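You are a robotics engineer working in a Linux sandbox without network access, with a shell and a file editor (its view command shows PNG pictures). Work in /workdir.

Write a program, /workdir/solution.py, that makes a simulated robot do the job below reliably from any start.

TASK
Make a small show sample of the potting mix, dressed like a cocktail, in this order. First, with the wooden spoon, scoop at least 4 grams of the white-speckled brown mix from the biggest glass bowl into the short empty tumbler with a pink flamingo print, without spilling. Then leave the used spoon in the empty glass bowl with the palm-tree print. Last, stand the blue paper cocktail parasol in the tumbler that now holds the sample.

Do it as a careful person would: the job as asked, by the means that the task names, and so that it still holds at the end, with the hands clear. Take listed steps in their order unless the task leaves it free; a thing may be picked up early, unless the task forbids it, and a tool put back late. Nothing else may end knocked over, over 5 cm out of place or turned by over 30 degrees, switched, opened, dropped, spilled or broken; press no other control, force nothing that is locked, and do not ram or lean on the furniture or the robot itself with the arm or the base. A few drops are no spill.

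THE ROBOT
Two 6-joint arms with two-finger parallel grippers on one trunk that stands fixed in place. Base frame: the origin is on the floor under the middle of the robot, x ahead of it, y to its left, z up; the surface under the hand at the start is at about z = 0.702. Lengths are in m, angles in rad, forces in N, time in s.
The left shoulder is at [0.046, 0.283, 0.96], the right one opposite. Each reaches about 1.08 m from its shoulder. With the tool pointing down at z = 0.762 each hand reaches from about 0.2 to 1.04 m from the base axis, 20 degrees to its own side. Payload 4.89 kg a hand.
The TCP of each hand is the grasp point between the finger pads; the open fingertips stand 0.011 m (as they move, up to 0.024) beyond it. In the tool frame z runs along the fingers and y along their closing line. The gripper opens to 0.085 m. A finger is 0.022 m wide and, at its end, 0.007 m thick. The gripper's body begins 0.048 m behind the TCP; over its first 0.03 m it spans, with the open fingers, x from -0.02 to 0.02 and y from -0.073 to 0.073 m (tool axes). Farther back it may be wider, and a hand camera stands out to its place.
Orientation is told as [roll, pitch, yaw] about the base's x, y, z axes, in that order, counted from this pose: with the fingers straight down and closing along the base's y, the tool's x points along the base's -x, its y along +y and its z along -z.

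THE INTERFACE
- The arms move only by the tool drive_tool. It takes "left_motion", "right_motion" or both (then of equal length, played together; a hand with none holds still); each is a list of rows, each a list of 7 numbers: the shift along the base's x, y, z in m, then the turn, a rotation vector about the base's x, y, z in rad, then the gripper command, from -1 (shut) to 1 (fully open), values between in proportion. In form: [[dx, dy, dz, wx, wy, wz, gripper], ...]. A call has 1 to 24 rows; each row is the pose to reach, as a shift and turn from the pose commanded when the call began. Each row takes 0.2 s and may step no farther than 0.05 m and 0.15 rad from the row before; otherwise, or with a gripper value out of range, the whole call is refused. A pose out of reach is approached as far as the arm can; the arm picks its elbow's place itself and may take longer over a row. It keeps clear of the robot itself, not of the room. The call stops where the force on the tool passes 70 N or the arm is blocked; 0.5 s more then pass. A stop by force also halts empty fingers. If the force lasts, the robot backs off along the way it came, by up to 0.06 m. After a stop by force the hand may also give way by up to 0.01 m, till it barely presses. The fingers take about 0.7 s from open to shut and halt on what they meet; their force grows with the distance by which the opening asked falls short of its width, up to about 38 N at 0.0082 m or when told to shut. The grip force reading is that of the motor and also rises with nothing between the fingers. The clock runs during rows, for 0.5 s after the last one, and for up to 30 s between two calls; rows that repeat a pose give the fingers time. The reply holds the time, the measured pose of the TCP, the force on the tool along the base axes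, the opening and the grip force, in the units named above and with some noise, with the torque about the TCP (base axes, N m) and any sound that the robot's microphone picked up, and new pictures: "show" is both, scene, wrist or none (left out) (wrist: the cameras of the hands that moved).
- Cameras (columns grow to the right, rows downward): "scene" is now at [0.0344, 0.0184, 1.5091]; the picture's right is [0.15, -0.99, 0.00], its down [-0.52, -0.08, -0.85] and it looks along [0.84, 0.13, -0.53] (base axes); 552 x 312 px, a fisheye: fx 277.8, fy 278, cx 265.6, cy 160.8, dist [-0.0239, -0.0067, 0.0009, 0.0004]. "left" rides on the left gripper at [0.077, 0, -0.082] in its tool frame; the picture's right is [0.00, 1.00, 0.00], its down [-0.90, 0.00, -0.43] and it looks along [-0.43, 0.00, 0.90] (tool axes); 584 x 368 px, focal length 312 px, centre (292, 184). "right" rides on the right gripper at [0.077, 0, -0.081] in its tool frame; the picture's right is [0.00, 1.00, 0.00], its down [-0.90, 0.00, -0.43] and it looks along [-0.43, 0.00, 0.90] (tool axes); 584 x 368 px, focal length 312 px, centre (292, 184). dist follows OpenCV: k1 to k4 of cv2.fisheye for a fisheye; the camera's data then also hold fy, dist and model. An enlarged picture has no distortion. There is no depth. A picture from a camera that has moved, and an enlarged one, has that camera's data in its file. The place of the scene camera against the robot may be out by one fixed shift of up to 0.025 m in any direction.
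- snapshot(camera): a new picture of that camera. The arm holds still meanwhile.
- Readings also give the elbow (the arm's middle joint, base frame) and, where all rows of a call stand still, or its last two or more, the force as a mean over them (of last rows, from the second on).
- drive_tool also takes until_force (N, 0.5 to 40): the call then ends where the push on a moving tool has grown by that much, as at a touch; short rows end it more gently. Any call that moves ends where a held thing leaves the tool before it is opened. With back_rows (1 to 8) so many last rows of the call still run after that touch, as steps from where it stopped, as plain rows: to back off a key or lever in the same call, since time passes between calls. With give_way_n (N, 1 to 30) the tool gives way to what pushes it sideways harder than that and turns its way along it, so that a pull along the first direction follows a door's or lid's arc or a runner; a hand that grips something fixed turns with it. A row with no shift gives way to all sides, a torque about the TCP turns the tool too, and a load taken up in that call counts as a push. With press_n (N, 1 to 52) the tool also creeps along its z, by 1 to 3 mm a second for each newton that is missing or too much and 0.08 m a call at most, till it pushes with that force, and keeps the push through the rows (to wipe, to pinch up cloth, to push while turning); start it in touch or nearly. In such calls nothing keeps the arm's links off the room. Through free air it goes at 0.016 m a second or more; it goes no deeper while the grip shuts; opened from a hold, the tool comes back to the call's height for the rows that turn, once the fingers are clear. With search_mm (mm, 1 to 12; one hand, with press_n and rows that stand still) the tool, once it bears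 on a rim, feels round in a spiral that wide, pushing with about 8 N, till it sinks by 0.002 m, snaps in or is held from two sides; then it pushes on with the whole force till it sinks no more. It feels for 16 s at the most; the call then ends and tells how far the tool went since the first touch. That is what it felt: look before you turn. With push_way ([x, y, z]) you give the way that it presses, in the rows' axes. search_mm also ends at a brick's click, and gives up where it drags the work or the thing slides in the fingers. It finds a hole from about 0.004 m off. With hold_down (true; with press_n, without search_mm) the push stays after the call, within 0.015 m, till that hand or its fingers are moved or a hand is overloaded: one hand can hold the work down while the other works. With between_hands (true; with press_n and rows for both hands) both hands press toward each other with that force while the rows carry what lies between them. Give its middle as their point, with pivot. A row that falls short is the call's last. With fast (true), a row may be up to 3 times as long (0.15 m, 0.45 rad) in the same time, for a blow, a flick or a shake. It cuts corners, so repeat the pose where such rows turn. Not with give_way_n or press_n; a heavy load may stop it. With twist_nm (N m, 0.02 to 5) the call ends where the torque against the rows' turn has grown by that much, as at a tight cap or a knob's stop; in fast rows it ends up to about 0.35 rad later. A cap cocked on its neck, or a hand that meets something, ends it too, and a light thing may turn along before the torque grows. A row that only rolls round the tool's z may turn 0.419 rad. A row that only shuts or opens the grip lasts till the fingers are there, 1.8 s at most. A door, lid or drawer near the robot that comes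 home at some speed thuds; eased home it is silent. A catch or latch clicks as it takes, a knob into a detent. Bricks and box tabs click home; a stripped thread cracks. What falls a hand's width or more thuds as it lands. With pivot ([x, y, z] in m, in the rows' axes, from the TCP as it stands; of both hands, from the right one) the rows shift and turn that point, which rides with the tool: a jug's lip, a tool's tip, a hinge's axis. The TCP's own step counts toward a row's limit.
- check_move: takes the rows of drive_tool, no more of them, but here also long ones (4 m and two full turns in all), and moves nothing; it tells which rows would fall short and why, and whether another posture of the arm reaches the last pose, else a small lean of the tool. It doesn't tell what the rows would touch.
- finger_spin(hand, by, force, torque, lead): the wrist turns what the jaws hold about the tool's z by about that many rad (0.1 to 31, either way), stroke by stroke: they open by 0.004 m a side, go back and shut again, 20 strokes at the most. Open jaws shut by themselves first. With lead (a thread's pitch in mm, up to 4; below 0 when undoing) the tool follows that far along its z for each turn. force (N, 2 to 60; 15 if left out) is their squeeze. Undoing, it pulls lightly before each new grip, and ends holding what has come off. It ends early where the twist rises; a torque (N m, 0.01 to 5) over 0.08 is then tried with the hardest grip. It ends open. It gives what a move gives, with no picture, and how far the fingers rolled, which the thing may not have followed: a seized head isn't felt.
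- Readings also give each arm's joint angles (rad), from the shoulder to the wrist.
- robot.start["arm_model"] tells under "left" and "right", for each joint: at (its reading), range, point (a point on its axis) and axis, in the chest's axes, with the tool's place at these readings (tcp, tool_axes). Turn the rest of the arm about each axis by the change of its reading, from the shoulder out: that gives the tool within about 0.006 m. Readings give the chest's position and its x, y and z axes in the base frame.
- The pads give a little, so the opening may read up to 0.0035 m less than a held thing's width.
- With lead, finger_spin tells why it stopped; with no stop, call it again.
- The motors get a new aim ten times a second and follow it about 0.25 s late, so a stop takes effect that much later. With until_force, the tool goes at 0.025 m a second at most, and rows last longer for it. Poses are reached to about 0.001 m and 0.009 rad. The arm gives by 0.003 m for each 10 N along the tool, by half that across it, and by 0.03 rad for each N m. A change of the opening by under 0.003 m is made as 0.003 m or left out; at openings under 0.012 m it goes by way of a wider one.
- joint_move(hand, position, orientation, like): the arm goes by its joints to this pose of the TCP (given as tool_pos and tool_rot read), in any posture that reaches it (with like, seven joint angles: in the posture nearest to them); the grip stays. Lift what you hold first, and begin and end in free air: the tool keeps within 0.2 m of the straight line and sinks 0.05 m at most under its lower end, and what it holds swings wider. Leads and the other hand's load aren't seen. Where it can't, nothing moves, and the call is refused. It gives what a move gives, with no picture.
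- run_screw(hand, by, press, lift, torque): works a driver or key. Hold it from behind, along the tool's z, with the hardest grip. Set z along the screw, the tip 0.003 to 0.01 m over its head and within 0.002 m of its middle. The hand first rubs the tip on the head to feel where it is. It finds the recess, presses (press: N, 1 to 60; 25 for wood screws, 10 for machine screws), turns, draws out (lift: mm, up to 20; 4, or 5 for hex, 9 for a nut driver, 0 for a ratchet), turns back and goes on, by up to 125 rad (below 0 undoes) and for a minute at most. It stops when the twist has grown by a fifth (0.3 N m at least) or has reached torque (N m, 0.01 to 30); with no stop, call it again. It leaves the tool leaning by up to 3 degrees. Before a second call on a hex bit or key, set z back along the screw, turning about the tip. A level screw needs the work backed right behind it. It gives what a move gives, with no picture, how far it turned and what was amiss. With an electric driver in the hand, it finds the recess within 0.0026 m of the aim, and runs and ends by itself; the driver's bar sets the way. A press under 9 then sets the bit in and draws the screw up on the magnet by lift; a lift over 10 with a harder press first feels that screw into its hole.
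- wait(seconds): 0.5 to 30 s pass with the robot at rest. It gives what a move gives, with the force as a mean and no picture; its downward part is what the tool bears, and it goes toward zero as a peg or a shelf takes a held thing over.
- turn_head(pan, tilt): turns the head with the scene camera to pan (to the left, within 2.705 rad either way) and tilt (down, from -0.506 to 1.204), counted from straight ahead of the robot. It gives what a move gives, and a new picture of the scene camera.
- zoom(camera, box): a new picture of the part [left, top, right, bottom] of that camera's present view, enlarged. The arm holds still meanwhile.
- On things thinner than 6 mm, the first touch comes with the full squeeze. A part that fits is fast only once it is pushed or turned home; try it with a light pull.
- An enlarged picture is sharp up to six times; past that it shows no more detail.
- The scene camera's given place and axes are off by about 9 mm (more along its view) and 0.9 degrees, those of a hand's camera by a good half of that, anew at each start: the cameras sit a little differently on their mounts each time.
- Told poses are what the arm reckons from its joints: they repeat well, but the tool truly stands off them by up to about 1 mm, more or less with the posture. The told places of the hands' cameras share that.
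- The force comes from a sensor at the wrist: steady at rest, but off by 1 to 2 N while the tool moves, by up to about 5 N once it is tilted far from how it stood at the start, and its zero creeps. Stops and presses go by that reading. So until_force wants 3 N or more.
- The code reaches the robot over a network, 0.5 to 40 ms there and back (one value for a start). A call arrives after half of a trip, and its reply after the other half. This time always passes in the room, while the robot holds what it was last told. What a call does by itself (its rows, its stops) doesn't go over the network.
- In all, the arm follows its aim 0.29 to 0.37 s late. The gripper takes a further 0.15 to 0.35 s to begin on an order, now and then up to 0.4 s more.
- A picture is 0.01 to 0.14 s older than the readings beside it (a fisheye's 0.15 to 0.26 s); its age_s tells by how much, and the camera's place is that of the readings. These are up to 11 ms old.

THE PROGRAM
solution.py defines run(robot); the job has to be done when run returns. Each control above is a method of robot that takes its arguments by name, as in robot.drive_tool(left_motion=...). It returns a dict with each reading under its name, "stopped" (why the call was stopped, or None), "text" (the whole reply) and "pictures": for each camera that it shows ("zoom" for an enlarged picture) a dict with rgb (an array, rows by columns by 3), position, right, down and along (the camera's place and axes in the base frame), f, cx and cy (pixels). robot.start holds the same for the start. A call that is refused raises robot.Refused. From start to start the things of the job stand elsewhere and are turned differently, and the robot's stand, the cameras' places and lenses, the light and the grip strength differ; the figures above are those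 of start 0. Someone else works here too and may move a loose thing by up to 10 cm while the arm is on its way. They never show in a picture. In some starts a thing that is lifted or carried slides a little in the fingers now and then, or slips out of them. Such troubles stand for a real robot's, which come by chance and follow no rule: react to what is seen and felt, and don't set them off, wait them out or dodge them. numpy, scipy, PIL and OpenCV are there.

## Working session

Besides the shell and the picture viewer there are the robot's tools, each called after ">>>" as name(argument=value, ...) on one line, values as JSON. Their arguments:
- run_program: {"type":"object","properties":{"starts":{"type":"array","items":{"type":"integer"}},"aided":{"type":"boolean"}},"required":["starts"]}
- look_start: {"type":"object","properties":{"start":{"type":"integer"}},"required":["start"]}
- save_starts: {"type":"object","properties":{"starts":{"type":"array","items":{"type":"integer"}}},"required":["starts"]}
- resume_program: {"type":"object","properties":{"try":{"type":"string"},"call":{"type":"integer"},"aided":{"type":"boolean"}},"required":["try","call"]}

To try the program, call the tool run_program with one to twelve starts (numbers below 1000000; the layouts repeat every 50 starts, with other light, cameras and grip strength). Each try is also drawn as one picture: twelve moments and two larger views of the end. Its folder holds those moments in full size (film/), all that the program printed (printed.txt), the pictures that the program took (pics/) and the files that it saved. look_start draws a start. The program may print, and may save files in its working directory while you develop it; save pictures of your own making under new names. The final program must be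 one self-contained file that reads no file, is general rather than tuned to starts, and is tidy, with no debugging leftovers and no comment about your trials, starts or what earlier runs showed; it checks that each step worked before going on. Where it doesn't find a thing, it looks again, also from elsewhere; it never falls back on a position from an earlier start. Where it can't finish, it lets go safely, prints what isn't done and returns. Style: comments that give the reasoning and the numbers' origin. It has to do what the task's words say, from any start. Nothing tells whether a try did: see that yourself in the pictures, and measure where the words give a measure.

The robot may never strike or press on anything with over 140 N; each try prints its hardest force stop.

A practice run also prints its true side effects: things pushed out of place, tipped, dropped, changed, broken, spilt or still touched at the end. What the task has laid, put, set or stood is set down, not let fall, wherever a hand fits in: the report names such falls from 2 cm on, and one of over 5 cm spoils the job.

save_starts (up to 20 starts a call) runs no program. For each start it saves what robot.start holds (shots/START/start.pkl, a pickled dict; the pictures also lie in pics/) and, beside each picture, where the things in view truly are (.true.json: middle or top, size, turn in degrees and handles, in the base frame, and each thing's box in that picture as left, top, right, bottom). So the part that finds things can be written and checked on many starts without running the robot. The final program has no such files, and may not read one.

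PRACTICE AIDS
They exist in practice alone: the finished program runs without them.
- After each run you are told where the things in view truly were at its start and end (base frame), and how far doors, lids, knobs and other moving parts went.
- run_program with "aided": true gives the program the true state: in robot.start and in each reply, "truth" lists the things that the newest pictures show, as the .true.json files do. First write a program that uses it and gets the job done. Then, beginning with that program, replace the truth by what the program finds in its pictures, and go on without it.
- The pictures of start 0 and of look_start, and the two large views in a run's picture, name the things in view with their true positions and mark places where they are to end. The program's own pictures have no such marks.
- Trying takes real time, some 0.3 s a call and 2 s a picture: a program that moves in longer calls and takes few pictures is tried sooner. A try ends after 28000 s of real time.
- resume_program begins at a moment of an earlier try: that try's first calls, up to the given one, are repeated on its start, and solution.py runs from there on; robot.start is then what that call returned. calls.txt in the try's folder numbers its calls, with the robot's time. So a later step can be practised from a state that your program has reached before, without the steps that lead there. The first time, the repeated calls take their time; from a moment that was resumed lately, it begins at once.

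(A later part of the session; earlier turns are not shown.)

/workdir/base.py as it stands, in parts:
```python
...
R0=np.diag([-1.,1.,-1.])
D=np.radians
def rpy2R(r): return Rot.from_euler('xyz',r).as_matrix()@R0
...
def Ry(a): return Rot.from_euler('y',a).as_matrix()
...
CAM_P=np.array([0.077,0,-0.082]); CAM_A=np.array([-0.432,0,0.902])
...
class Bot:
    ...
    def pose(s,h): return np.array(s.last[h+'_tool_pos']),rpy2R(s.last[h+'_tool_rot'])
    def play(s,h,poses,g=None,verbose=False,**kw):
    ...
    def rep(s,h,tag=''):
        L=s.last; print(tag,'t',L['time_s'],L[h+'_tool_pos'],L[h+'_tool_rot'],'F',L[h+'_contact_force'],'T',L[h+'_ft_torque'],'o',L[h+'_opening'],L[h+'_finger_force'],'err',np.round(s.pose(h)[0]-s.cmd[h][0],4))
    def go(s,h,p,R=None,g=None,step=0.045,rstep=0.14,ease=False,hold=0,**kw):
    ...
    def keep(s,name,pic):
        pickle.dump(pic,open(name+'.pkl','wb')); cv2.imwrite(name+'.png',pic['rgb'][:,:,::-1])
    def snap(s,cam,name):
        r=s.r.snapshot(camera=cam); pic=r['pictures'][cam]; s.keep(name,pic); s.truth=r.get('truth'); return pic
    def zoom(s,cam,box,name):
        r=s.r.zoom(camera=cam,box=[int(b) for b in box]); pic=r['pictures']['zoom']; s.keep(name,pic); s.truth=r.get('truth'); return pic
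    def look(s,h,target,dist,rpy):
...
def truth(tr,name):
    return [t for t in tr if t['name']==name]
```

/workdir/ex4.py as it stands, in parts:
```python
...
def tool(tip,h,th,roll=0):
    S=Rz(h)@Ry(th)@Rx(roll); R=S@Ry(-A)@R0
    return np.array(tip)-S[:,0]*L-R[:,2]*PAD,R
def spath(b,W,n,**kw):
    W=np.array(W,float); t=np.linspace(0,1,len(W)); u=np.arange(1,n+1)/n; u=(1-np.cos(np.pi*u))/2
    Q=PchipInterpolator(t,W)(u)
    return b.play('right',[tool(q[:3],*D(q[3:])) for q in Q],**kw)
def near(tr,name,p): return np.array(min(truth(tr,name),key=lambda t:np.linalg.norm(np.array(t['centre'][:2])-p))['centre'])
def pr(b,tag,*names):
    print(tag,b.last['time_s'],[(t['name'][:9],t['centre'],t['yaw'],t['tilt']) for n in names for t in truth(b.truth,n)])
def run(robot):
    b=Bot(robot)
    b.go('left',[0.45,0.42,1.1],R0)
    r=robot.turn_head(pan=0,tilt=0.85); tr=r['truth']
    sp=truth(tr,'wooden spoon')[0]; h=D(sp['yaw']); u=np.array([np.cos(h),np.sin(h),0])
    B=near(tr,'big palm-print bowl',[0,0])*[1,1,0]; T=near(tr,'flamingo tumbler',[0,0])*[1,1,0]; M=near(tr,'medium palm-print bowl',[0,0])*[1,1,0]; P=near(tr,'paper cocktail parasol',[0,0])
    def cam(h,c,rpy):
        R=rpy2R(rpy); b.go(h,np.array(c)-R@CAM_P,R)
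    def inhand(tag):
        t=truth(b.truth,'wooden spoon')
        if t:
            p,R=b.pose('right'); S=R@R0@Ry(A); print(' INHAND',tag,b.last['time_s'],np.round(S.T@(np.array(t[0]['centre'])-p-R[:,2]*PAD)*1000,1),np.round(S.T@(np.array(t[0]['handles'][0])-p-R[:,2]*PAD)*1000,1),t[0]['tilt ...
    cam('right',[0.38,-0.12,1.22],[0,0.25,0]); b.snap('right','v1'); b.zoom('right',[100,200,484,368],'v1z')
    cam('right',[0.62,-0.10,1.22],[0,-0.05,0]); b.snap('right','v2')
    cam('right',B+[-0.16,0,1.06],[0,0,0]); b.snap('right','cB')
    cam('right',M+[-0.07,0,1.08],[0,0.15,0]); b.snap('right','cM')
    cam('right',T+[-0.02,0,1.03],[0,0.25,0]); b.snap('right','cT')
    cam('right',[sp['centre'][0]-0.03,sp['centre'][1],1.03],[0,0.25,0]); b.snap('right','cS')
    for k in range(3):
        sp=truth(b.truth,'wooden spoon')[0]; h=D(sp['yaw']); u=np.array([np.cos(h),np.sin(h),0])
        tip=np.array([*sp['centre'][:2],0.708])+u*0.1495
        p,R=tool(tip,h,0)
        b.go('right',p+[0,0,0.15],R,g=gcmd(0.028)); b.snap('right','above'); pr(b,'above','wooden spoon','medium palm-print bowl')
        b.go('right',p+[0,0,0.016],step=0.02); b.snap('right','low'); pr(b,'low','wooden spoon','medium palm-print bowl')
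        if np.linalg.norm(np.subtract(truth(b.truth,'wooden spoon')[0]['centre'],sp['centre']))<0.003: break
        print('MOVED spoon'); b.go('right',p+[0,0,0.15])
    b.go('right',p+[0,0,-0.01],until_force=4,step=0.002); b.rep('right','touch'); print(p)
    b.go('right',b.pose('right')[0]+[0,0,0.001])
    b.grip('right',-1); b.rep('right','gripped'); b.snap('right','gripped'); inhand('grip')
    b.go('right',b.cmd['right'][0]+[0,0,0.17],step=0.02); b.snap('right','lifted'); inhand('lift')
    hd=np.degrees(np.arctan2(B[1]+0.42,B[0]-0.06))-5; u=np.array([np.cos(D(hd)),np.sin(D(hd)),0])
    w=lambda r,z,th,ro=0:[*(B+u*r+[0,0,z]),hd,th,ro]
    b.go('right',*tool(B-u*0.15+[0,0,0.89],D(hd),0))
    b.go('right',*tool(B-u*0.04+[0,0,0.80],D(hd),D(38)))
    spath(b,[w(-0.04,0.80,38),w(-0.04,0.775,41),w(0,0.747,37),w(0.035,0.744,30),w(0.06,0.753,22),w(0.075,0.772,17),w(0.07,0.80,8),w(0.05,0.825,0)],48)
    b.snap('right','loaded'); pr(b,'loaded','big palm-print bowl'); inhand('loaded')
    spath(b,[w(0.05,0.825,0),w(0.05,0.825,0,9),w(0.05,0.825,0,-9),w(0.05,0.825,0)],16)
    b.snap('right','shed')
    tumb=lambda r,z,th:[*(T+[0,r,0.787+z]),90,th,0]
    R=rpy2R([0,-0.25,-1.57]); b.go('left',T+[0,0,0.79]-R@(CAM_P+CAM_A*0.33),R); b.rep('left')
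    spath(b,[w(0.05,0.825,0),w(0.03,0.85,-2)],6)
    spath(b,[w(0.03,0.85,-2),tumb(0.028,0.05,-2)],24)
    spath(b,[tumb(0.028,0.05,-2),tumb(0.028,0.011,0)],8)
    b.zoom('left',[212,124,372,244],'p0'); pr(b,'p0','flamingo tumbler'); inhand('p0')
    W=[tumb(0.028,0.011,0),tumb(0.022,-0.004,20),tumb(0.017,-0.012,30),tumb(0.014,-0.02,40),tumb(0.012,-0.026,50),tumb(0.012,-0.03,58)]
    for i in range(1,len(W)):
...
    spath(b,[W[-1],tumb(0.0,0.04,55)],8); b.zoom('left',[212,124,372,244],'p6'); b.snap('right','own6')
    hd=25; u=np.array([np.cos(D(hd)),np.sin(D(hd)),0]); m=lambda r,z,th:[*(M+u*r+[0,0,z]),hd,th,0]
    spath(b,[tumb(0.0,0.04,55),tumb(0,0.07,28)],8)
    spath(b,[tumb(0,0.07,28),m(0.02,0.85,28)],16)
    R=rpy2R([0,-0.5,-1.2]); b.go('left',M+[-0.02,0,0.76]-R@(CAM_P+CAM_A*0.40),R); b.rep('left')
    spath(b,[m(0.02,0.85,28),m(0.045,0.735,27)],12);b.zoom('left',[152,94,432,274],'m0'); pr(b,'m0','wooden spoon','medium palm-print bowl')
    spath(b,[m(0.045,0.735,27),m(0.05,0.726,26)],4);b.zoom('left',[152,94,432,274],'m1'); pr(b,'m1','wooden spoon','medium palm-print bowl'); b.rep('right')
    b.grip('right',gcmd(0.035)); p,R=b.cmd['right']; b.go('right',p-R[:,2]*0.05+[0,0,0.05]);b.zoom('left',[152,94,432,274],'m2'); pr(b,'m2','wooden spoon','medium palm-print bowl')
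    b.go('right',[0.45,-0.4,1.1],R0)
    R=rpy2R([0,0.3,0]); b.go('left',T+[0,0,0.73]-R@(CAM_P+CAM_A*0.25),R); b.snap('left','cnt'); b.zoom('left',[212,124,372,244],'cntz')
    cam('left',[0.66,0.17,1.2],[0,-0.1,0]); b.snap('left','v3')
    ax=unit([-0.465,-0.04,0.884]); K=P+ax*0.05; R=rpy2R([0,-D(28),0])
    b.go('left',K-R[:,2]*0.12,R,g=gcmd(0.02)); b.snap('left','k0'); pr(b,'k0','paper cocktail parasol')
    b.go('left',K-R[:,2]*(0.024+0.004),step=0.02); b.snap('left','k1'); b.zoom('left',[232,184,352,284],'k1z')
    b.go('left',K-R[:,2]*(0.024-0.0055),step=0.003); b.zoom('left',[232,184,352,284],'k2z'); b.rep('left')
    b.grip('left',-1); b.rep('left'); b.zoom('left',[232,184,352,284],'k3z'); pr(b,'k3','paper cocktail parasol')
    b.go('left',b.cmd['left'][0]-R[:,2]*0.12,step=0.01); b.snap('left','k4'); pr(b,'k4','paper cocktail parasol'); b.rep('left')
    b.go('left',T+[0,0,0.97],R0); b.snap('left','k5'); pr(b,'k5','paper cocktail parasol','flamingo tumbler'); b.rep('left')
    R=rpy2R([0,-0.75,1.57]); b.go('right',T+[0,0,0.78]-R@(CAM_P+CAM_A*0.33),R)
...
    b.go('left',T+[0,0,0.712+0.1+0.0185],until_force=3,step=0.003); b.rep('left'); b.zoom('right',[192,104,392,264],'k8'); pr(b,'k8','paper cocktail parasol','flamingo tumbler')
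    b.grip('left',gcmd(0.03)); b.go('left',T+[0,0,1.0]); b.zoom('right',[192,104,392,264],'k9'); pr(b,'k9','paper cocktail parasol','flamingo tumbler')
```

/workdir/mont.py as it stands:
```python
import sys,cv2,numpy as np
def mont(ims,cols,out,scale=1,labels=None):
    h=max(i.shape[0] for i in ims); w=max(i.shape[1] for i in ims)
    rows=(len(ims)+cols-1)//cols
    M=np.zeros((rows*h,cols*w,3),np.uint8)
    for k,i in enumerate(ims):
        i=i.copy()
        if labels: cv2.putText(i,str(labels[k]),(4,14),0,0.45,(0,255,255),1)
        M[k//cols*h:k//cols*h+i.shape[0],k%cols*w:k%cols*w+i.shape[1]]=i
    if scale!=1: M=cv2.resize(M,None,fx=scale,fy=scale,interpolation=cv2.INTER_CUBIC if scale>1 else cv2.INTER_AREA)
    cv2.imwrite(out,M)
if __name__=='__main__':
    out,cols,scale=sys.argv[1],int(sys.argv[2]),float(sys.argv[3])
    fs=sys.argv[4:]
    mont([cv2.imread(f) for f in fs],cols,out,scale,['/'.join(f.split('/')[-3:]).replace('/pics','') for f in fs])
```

View /workdir/view/a.png

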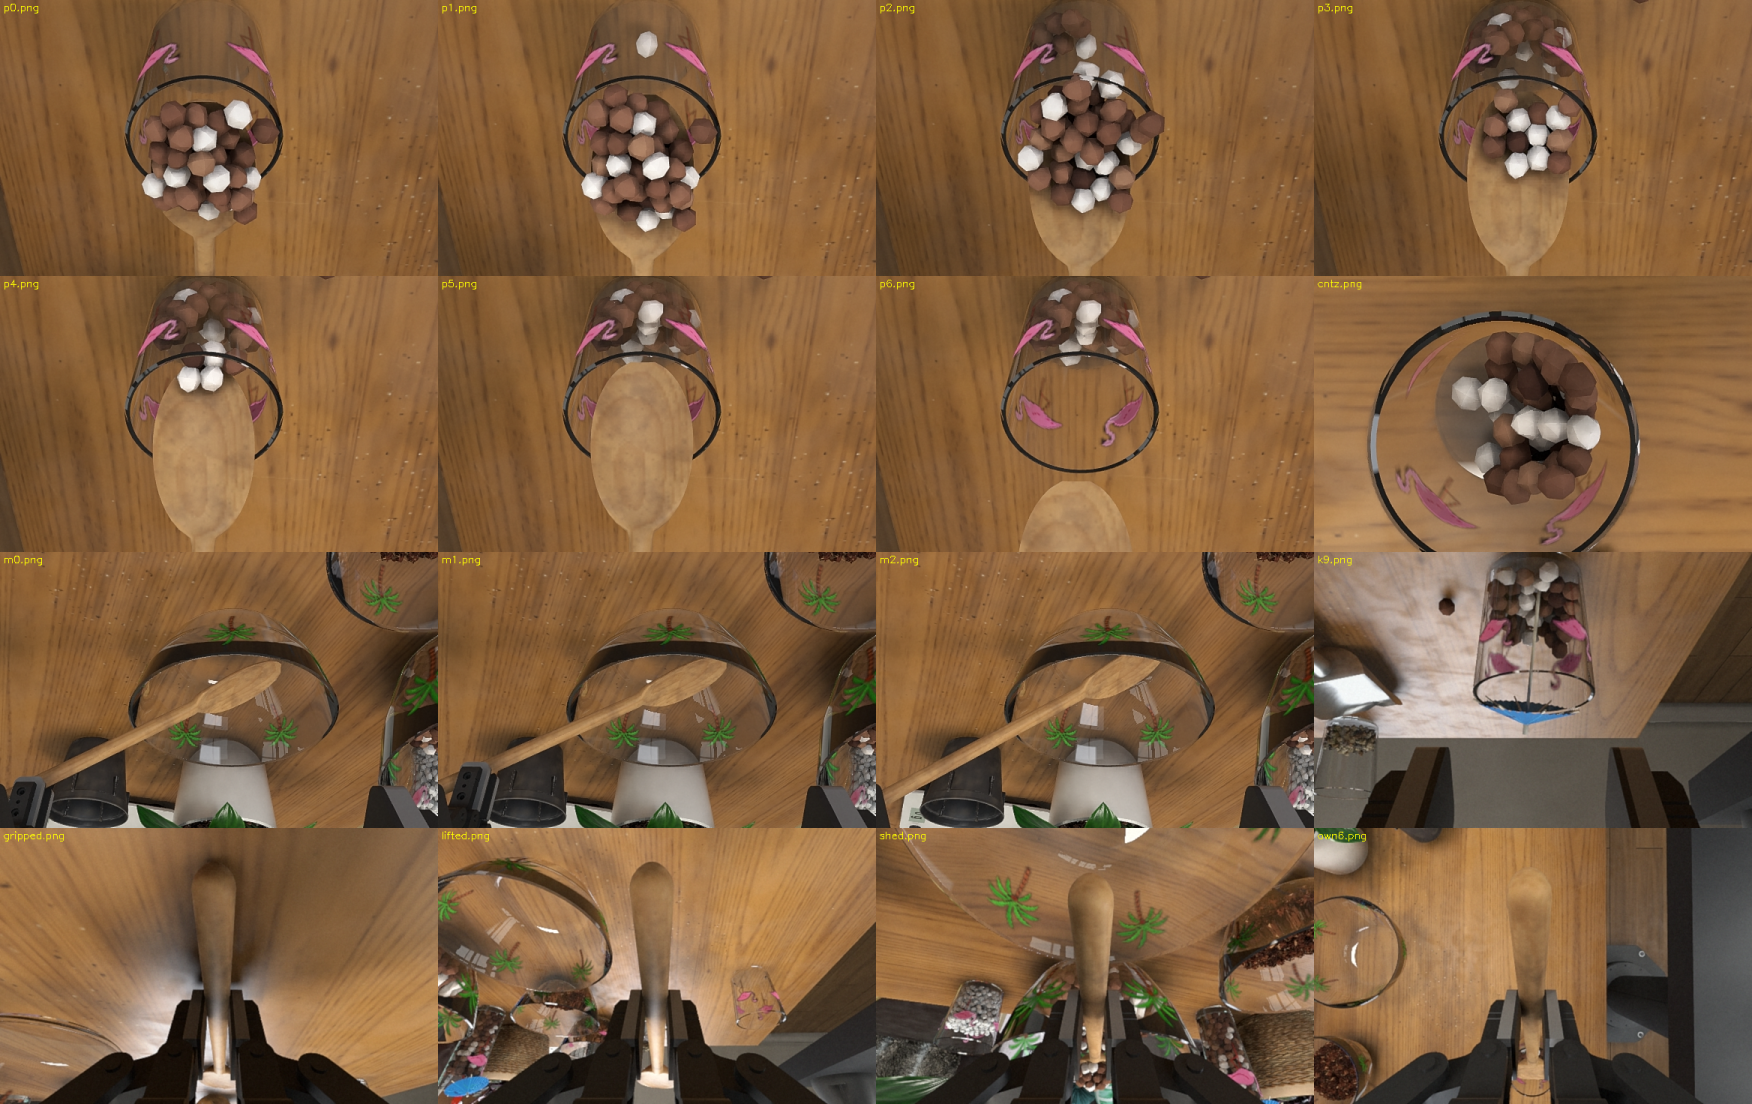

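```bash
cd /workdir; sed -n 18,34p runs/008_start1/calls.txt | tr '\n' ';'; python3 - <<'E'
s=open('ex4.py').read()
s=s[:s.index('def run(robot)')]
s+='''def run(robot):
    b=Bot(robot); b.g['right']=-1.
    def inhand(tag):
        t=truth(b.truth,'wooden spoon')
        if t:
            p,R=b.pose('right'); S=R@R0@Ry(A); print(' INHAND',tag,b.last['time_s'],np.round(S.T@(np.array(t[0]['centre'])-p-R[:,2]*PAD)*1000,1),t[0]['tilt'],b.last['right_opening'])
    B=np.array([0.9,-0.056,0])
    hd=np.degrees(np.arctan2(B[1]+0.42,B[0]-0.06))-5; u=np.array([np.cos(D(hd)),np.sin(D(hd)),0])
    w=lambda r,z,th,ro=0:[*(B+u*r+[0,0,z]),hd,th,ro]
    b.go('right',*tool(B-u*0.15+[0,0,0.89],D(hd),0))
    R=rpy2R([0,-0.15,-0.9]); b.go('left',B+[0,0,0.82]-R@(CAM_P+CAM_A*0.33),R); b.rep('left')
    b.go('right',*tool(B-u*0.04+[0,0,0.80],D(hd),D(38)))
    spath(b,[w(-0.04,0.80,38),w(-0.04,0.775,38),w(0,0.75,33),w(0.03,0.748,27),w(0.05,0.757,21),w(0.058,0.775,17),w(0.055,0.80,9),w(0.04,0.822,0)],48)
    box=[232,134,372,234]
    b.zoom('left',box,'s0'); inhand('loaded')
    for i,ro in enumerate([15,20,25,30]):
        spath(b,[w(0.04,0.822,0),w(0.04,0.822,0,ro),w(0.04,0.822,0,ro),w(0.04,0.822,0,-ro),w(0.04,0.822,0,-ro),w(0.04,0.822,0)],24)
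        b.zoom('left',box,'s%d'%(i+1)); inhand('shed')
    b.go('left',[0.45,0.42,1.1],R0)
    sc=lambda z,th,dx=0:[0.65+dx,-0.59,z,-20,th,0]
    spath(b,[w(0.04,0.822,0),w(0,0.86,0),[0.6,-0.2,0.9,0,0,0]],24)
    spath(b,[[0.6,-0.2,0.9,0,0,0],[0.6,-0.4,0.95,-10,0,0],sc(0.92,0)],24)
    spath(b,[sc(0.92,0),sc(0.75,5),sc(0.728,25),sc(0.728,45,-0.01),sc(0.728,60,-0.03)],48)
    spath(b,[sc(0.728,60,-0.03),sc(0.9,30,-0.03)],12)
    robot.turn_head(pan=-0.8,tilt=0.75)
    b.go('right',[0.45,-0.62,1.0],rpy2R([0,0,0.3])); b.snap('right','scale')
E=0
'''
open('ex5.py','w').write(s)
E
cat base.py ex5.py > solution.py
```

```text
18 19.7 s drive_tool;19 19.7 s snapshot;20 22.5 s drive_tool;21 23.4 s drive_tool;22 25.5 s drive_tool;23 25.5 s snapshot;24 28.0 s drive_tool;25 28.1 s snapshot;26 30.6 s drive_tool;27 32.3 s drive_tool;28 37.8 s drive_tool;29 43.3 s drive_tool;30 43.3 s snapshot;31 47.2 s drive_tool;32 47.2 s snapshot;33 50.3 s drive_tool;34 52.2 s drive_tool;
```

>>> resume_program(try="008_start1", call=24, aided=true)

```text
start 1: the program crashed; ended at 47 s after 7 calls; force stops 0; side effects: spilled 4 ml or g; wooden spoon is still touched; something was spilt; picture: runs/009_start1/film.png
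truly, at the start (base frame, m): wooden spoon middle [0.545, -0.115, 0.71], turned 88.0 degrees; big palm-print bowl middle [0.9, -0.056, 0.758], turned -90.0 degrees; flamingo tumbler middle [0.391, 0.049, 0.745], turned -131.0 degrees; medium palm-print bowl middle [0.675, -0.125, 0.742], turned -85.0 degrees; paper cocktail parasol middle [0.921, 0.169, 0.83], turned -85.0 degrees; potted climbing plant middle [0.79, -0.32, 0.815], turned -90.0 degrees; flour scoop middle [0.565, 0.18, 0.723], turned -86.0 degrees; small flamingo bowl middle [0.71, 0.245, 0.738], turned -35.0 degrees; small nursery pot middle [0.595, -0.37, 0.744], turned -90.0 degrees; plain glass tumbler middle [0.615, 0.375, 0.745], turned -20.0 degrees; small palm-print bowl middle [0.725, 0.075, 0.738], turned -70.0 degrees; palm-print tumbler middle [0.74, 0.385, 0.745], turned 0.0 degrees; flamingo tumbler middle [0.979, -0.21, 0.745], turned -90.0 degrees; potted tradescantia middle [0.909, 0.308, 0.863], turned -90.0 degrees; tall flamingo glass middle [0.929, 0.17, 0.782], turned -90.0 degrees; kitchen scale middle [0.635, -0.575, 0.711], turned -90.0 degrees
truly, at the end (base frame, m): wooden spoon middle [0.796, -0.09, 0.826], turned 19.0 degrees; big palm-print bowl middle [0.9, -0.056, 0.758], turned -90.0 degrees; flamingo tumbler middle [0.391, 0.049, 0.745], turned -131.0 degrees; medium palm-print bowl middle [0.675, -0.125, 0.742], turned -85.0 degrees; paper cocktail parasol middle [0.921, 0.169, 0.83], turned -85.0 degrees; potted climbing plant middle [0.79, -0.32, 0.815], turned -90.0 degrees; small palm-print bowl middle [0.725, 0.075, 0.738], turned -70.0 degrees; flamingo tumbler middle [0.979, -0.21, 0.745], turned -90.0 degrees; small nursery pot middle [0.595, -0.37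, 0.744], turned -90.0 degrees; tall flamingo glass middle [0.929, 0.17, 0.782], turned -90.0 degrees; flour scoop middle [0.565, 0.18, 0.723], turned -86.0 degrees; small flamingo bowl middle [0.71, 0.245, 0.738], turned -35.0 degrees; potted tradescantia middle [0.909, 0.308, 0.863], turned -90.0 degrees; left table drawer middle [0.455, 0.057, 0.597], slid to 0.0 (shut 0.0, open 0.3)
truly, parts that move: left table drawer slides from 0 (shut) to 300 (open) mm: 0 at the start, 0 to 0 on the way, 0 at the end
 t 34.0 [0.8395, 0.0198, 1.0233] [0.002, -0.152, -0.901] F [-0.5, -0.4, 0.8] T [0.06, -0.02, -0.03] o 0.0851 0.1 err [-0.0002 -0.0002 -0.0001]
 INHAND loaded 46.7 [72.4  0.4  4.6] 6 0.0119
Traceback (most recent call last):
  File "solution.py", line 86, in run
    spath(b,[w(0.04,0.822,0),w(0.04,0.822,0,ro),w(0.04,0.822,0,ro),w(0.04,0.822,0,-ro),w(0.04,0.822,0,-ro),w(0.04,0.822,0)],24)
    ~~~~~^^^^^^^^^^^^^^^^^^^^^^^^^^^^^^^^^^^^^^^^^^^^^^^^^^^^^^^^^^^^^^^^^^^^^^^^^^^^^^^^^^^^^^^^^^^^^^^^^^^^^^^^^^^^^^^^^^^^^^
  File "solution.py", line 66, in spath
    return b.play('right',[tool(q[:3],*D(q[3:])) for q in Q],**kw)
           ~~~~~~^^^^^^^^^^^^^^^^^^^^^^^^^^^^^^^^^^^^^^^^^^^^^^^^^
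  File "solution.py", line 25, in play
    s.last=s.r.drive_tool(**{h+'_motion':rows},**kw)
           ~~~~~~~~~~~~~~^^^^^^^^^^^^^^^^^^^^^^^^^^^
Refused: row 12 steps farther than a row can; nothing moved
```

```bash
cd /workdir; python3 - <<'E'
import re
for f in ['ex4.py','ex5.py']:
    s=open(f).read()
    a=s.index('def spath'); e=s.index('def near')
    s=s[:a]+'''def spath(b,W,n,**kw):
    W=np.array(W,float); t=np.linspace(0,1,len(W))
    while True:
        u=np.arange(0,n+1)/n; u=(1-np.cos(np.pi*u))/2
        P=[tool(q[:3],*D(q[3:])) for q in PchipInterpolator(t,W)(u)]
        if all(np.linalg.norm(a[0]-c[0])<0.048 and Rot.from_matrix(a[1]@c[1].T).magnitude()<0.14 for a,c in zip(P,P[1:])): break
        n+=2
    return b.play('right',P[1:],**kw)
'''+s[e:]
    open(f,'w').write(s)
E
sed -i 's/w(0,0.75,33),w(0.03,0.748,27),w(0.05,0.757,21),w(0.058,0.775,17)/w(0,0.746,35),w(0.03,0.743,28),w(0.052,0.752,22),w(0.062,0.772,17)/' ex5.py; cat base.py ex5.py > solution.py
```

```text
(no output)
```

>>> resume_program(try="008_start1", call=24, aided=true)

```text
start 1: the program ran to its end; ended at 140 s after 32 calls; force stops 0; side effects: spilled 6 ml or g; wooden spoon is still touched; something was spilt; picture: runs/010_start1/film.png
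truly, at the start (base frame, m): wooden spoon middle [0.545, -0.115, 0.71], turned 88.0 degrees; big palm-print bowl middle [0.9, -0.056, 0.758], turned -90.0 degrees; flamingo tumbler middle [0.391, 0.049, 0.745], turned -131.0 degrees; medium palm-print bowl middle [0.675, -0.125, 0.742], turned -85.0 degrees; paper cocktail parasol middle [0.921, 0.169, 0.83], turned -85.0 degrees; potted climbing plant middle [0.79, -0.32, 0.815], turned -90.0 degrees; flour scoop middle [0.565, 0.18, 0.723], turned -86.0 degrees; small flamingo bowl middle [0.71, 0.245, 0.738], turned -35.0 degrees; small nursery pot middle [0.595, -0.37, 0.744], turned -90.0 degrees; plain glass tumbler middle [0.615, 0.375, 0.745], turned -20.0 degrees; small palm-print bowl middle [0.725, 0.075, 0.738], turned -70.0 degrees; palm-print tumbler middle [0.74, 0.385, 0.745], turned 0.0 degrees; flamingo tumbler middle [0.979, -0.21, 0.745], turned -90.0 degrees; potted tradescantia middle [0.909, 0.308, 0.863], turned -90.0 degrees; tall flamingo glass middle [0.929, 0.17, 0.782], turned -90.0 degrees; kitchen scale middle [0.635, -0.575, 0.711], turned -90.0 degrees
truly, at the end (base frame, m): wooden spoon middle [0.511, -0.602, 0.94], turned 17.0 degrees; big palm-print bowl middle [0.9, -0.056, 0.758], turned -90.0 degrees; flamingo tumbler middle [0.391, 0.049, 0.745], turned -131.0 degrees; medium palm-print bowl middle [0.675, -0.125, 0.742], turned -85.0 degrees; paper cocktail parasol middle [0.921, 0.169, 0.83], turned -85.0 degrees; kitchen scale tare button middle [0.549, -0.63, 0.721], slid to -0.0 (shut 0.0, open 0.002); measuring jug middle [0.6, -0.8, 0.774], turned -70.0 degrees; kitchen scale middle [0.635, -0.575, 0.711], turned -90.0 degrees; small nursery pot middle [0.595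, -0.37, 0.744], turned -90.0 degrees; plain glass tumbler middle [0.615, 0.375, 0.745], turned -20.0 degrees; plant mister bottle middle [0.765, -0.85, 0.814], turned 80.0 degrees
truly, parts that move: left table drawer slides from 0 (shut) to 300 (open) mm: 0 at the start, 0 to 0 on the way, 0 at the end; kitchen scale tare button slides from 0 (shut) to 2 (open) mm: -0 at the start, -0 to -0 on the way, -0 at the end
 t 33.8 [0.8393, 0.0199, 1.0234] [0.002, -0.147, -0.899] F [-0.5, -0.6, 0.7] T [0.08, -0.06, -0.02] o 0.0851 0.1 err [-0.0004 -0.0001 -0.    ]
 INHAND loaded 46.5 [71.9 -0.2  5.7] 7 0.0119
 INHAND shed 56.4 [72.8 -0.4  6. ] 6 0.0119
 INHAND shed 70.2 [72.3 -0.4 -0.5] 6 0.0119
 INHAND shed 87.9 [72.8 -0.1 -0.5] 6 0.0119
 INHAND shed 108.4 [72.4 -0.4  0.1] 6 0.0119
```

```bash
cd /workdir/runs/010_start1; cut -c1-200 printed.txt; python3 ../../mont.py ../../view/a.png 4 0.75 ../009_start1/s0.png s?.png scale.png
```

```text
 t 33.8 [0.8393, 0.0199, 1.0234] [0.002, -0.147, -0.899] F [-0.5, -0.6, 0.7] T [0.08, -0.06, -0.02] o 0.0851 0.1 err [-0.0004 -0.0001 -0.    ]
 INHAND loaded 46.5 [71.9 -0.2  5.7] 7 0.0119
 INHAND shed 56.4 [72.8 -0.4  6. ] 6 0.0119
 INHAND shed 70.2 [72.3 -0.4 -0.5] 6 0.0119
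 INHAND shed 87.9 [72.8 -0.1 -0.5] 6 0.0119
 INHAND shed 108.4 [72.4 -0.4  0.1] 6 0.0119
```

View /workdir/view/a.png

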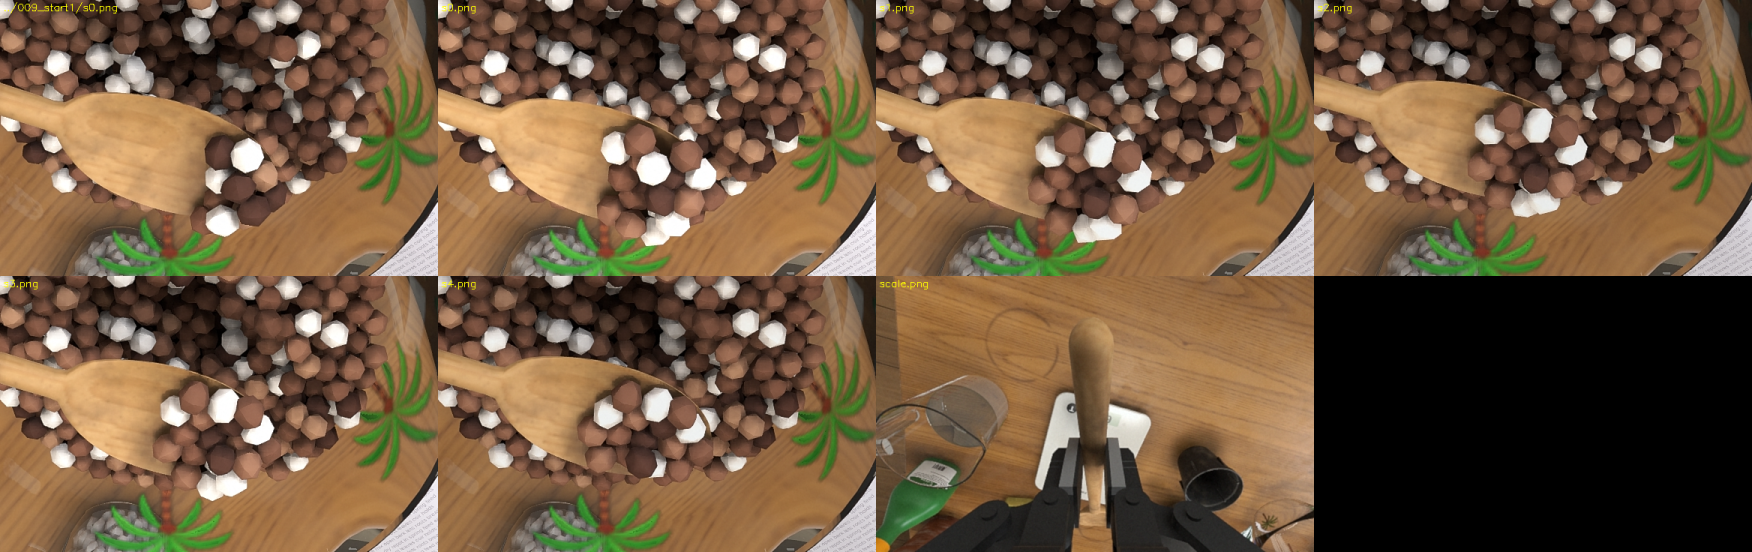

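```bash
cd /workdir; cat > ex6.py <<'E'
def run(robot):
    b=Bot(robot); b.g['right']=-1.
    b.go('right',[0.55,-0.42,1.05],rpy2R([0,0.2,0])); b.snap('right','scale'); b.zoom('right',[40,110,240,330],'scalez')
E
cat base.py ex6.py > solution.py
```

```text
(no output)
```

>>> resume_program(try="010_start1", call=55)

```text
start 1: the program ran to its end; ended at 142 s after 3 calls; force stops 0; side effects: spilled 5 ml or g; wooden spoon is still touched; something was spilt; picture: runs/011_start1/film.png
truly, at the start (base frame, m): wooden spoon middle [0.545, -0.115, 0.71], turned 88.0 degrees; big palm-print bowl middle [0.9, -0.056, 0.758], turned -90.0 degrees; flamingo tumbler middle [0.391, 0.049, 0.745], turned -131.0 degrees; medium palm-print bowl middle [0.675, -0.125, 0.742], turned -85.0 degrees; paper cocktail parasol middle [0.921, 0.169, 0.83], turned -85.0 degrees; potted climbing plant middle [0.79, -0.32, 0.815], turned -90.0 degrees; flour scoop middle [0.565, 0.18, 0.723], turned -86.0 degrees; small flamingo bowl middle [0.71, 0.245, 0.738], turned -35.0 degrees; small nursery pot middle [0.595, -0.37, 0.744], turned -90.0 degrees; plain glass tumbler middle [0.615, 0.375, 0.745], turned -20.0 degrees; small palm-print bowl middle [0.725, 0.075, 0.738], turned -70.0 degrees; palm-print tumbler middle [0.74, 0.385, 0.745], turned 0.0 degrees; flamingo tumbler middle [0.979, -0.21, 0.745], turned -90.0 degrees; potted tradescantia middle [0.909, 0.308, 0.863], turned -90.0 degrees; tall flamingo glass middle [0.929, 0.17, 0.782], turned -90.0 degrees; kitchen scale middle [0.635, -0.575, 0.711], turned -90.0 degrees
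truly, at the end (base frame, m): wooden spoon middle [0.6, -0.42, 0.979], turned 0.0 degrees; big palm-print bowl middle [0.9, -0.056, 0.758], turned -90.0 degrees; flamingo tumbler middle [0.391, 0.049, 0.745], turned -131.0 degrees; medium palm-print bowl middle [0.675, -0.125, 0.742], turned -85.0 degrees; paper cocktail parasol middle [0.921, 0.169, 0.83], turned -85.0 degrees; small nursery pot middle [0.595, -0.37, 0.744], turned -90.0 degrees; potted climbing plant middle [0.79, -0.32, 0.815], turned -90.0 degrees; kitchen scale middle [0.635, -0.575, 0.711], turned -90.0 degrees; kitchen scale tare button middle [0.549, -0.63, 0.721], slid to -0.0 (shut 0.0, open 0.002); plain glass tumbler middle [0.615, 0.375, 0.745], turned -20.0 degrees
truly, parts that move: left table drawer slides from 0 (shut) to 300 (open) mm: 0 at the start, 0 to 0 on the way, 0 at the end; kitchen scale tare button slides from 0 (shut) to 2 (open) mm: -0 at the start, -0 to -0 on the way, -0 at the end
```

```bash
cd /workdir/runs/011_start1; python3 ../../mont.py ../../view/a.png 2 1.2 scale.png scalez.png
```

```text
(no output)
```

View /workdir/view/a.png

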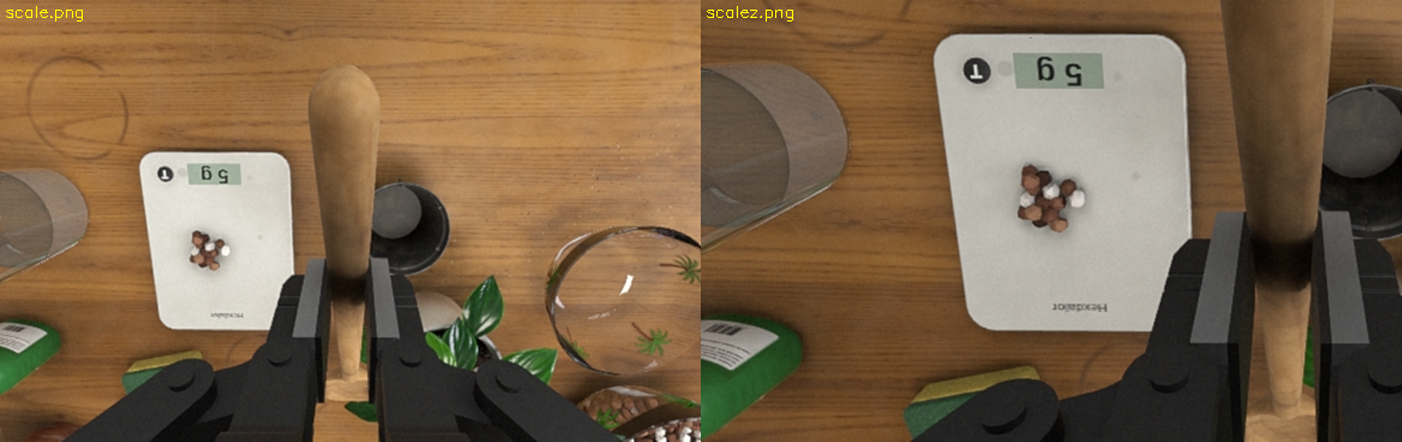

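```bash
cd /workdir; python3 - <<'E'
s=open('ex4.py').read()
s=s.replace("w(-0.04,0.775,41),w(0,0.747,37),w(0.035,0.744,30),w(0.06,0.753,22),w(0.075,0.772,17),w(0.07,0.80,8),w(0.05,0.825,0)]","w(-0.04,0.775,39),w(0,0.745,36),w(0.033,0.741,29),w(0.056,0.751,22),w(0.066,0.772,17),w(0.06,0.80,9),w(0.05,0.825,0)]")
s=s.replace("w(0.05,0.825,0,9),w(0.05,0.825,0,-9),w(0.05,0.825,0)],16)\n    b.snap('right','shed')","w(0.05,0.825,0,15),w(0.05,0.825,0,-15),w(0.05,0.825,0)],24)\n    b.snap('right','shed'); inhand('shed')")
s=s.replace("    b.zoom('left',[212,124,372,244],'p0');","    b.snap('right','own0'); b.snap('left','p0w'); b.zoom('left',[212,124,372,244],'p0');")
s=s.replace("""    for i in range(1,len(W)):
        spath(b,W[i-1:i+1],8); b.zoom('left',[212,124,372,244],'p%d'%i); inhand('p')
""","""    spath(b,W,48)
""")
s=s.replace("b.zoom('left',[152,94,432,274],'m0'); pr(b,'m0','wooden spoon','medium palm-print bowl')","")
s=s.replace("b.snap('right','own6')","b.snap('right','own6'); inhand('poured')")
s=s.replace("    b.go('left',T+[0,0,0.85]); b.zoom('right',[192,104,392,264],'k7')","    b.go('left',T+[0,0,0.87]); b.rep('left')")
s=s.replace("    b.go('right',[0.45,-0.4,1.1],R0)","    b.go('right',[0.45,-0.4,1.1],R0); b.snap('right','after')")
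s=s.replace("    r=robot.turn_head","    r=robot.turn_head").replace("tr=r['truth']\n","tr=r['truth']; b.keep('head',r['pictures']['scene'])\n")
s=s.replace("b.snap('right','v2')","b.snap('right','v2'); tr=tr+b.truth")
s=s.replace("    B=near(tr,'big palm-print bowl',[0,0])*[1,1,0]; T=near(tr,'flamingo tumbler',[0,0])*[1,1,0]; M=near(tr,'medium palm-print bowl',[0,0])*[1,1,0]; P=near(tr,'paper cocktail parasol',[0,0])\n","")
s=s.replace("    cam('right',B+[-0.16","    B=near(tr,'big palm-print bowl',[0,0])*[1,1,0]; T=near(tr,'flamingo tumbler',[0,0])*[1,1,0]; M=near(tr,'medium palm-print bowl',[0,0])*[1,1,0]; P=near(tr,'paper cocktail parasol',[0,0])\n    cam('right',B+[-0.16")
open('ex4.py','w').write(s)
s=open('base.py').read()
s=s.replace("pic=r['pictures'][cam]; s.keep(name,pic)","pic=r['pictures'][cam]; pic['truth']=r.get('truth'); pic['state']={k:v for k,v in r.items() if k not in('pictures','truth')}; pic['last']={k:v for k,v in s.last.items() if k not in('pictures','truth')}; s.keep(name,pic)")
s=s.replace("pic=r['pictures']['zoom']; s.keep(name,pic)","pic=r['pictures']['zoom']; pic['truth']=r.get('truth'); pic['last']={k:v for k,v in s.last.items() if k not in('pictures','truth')}; s.keep(name,pic)")
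open('base.py','w').write(s)
E
cat base.py ex4.py > solution.py
```

```text
(no output)
```

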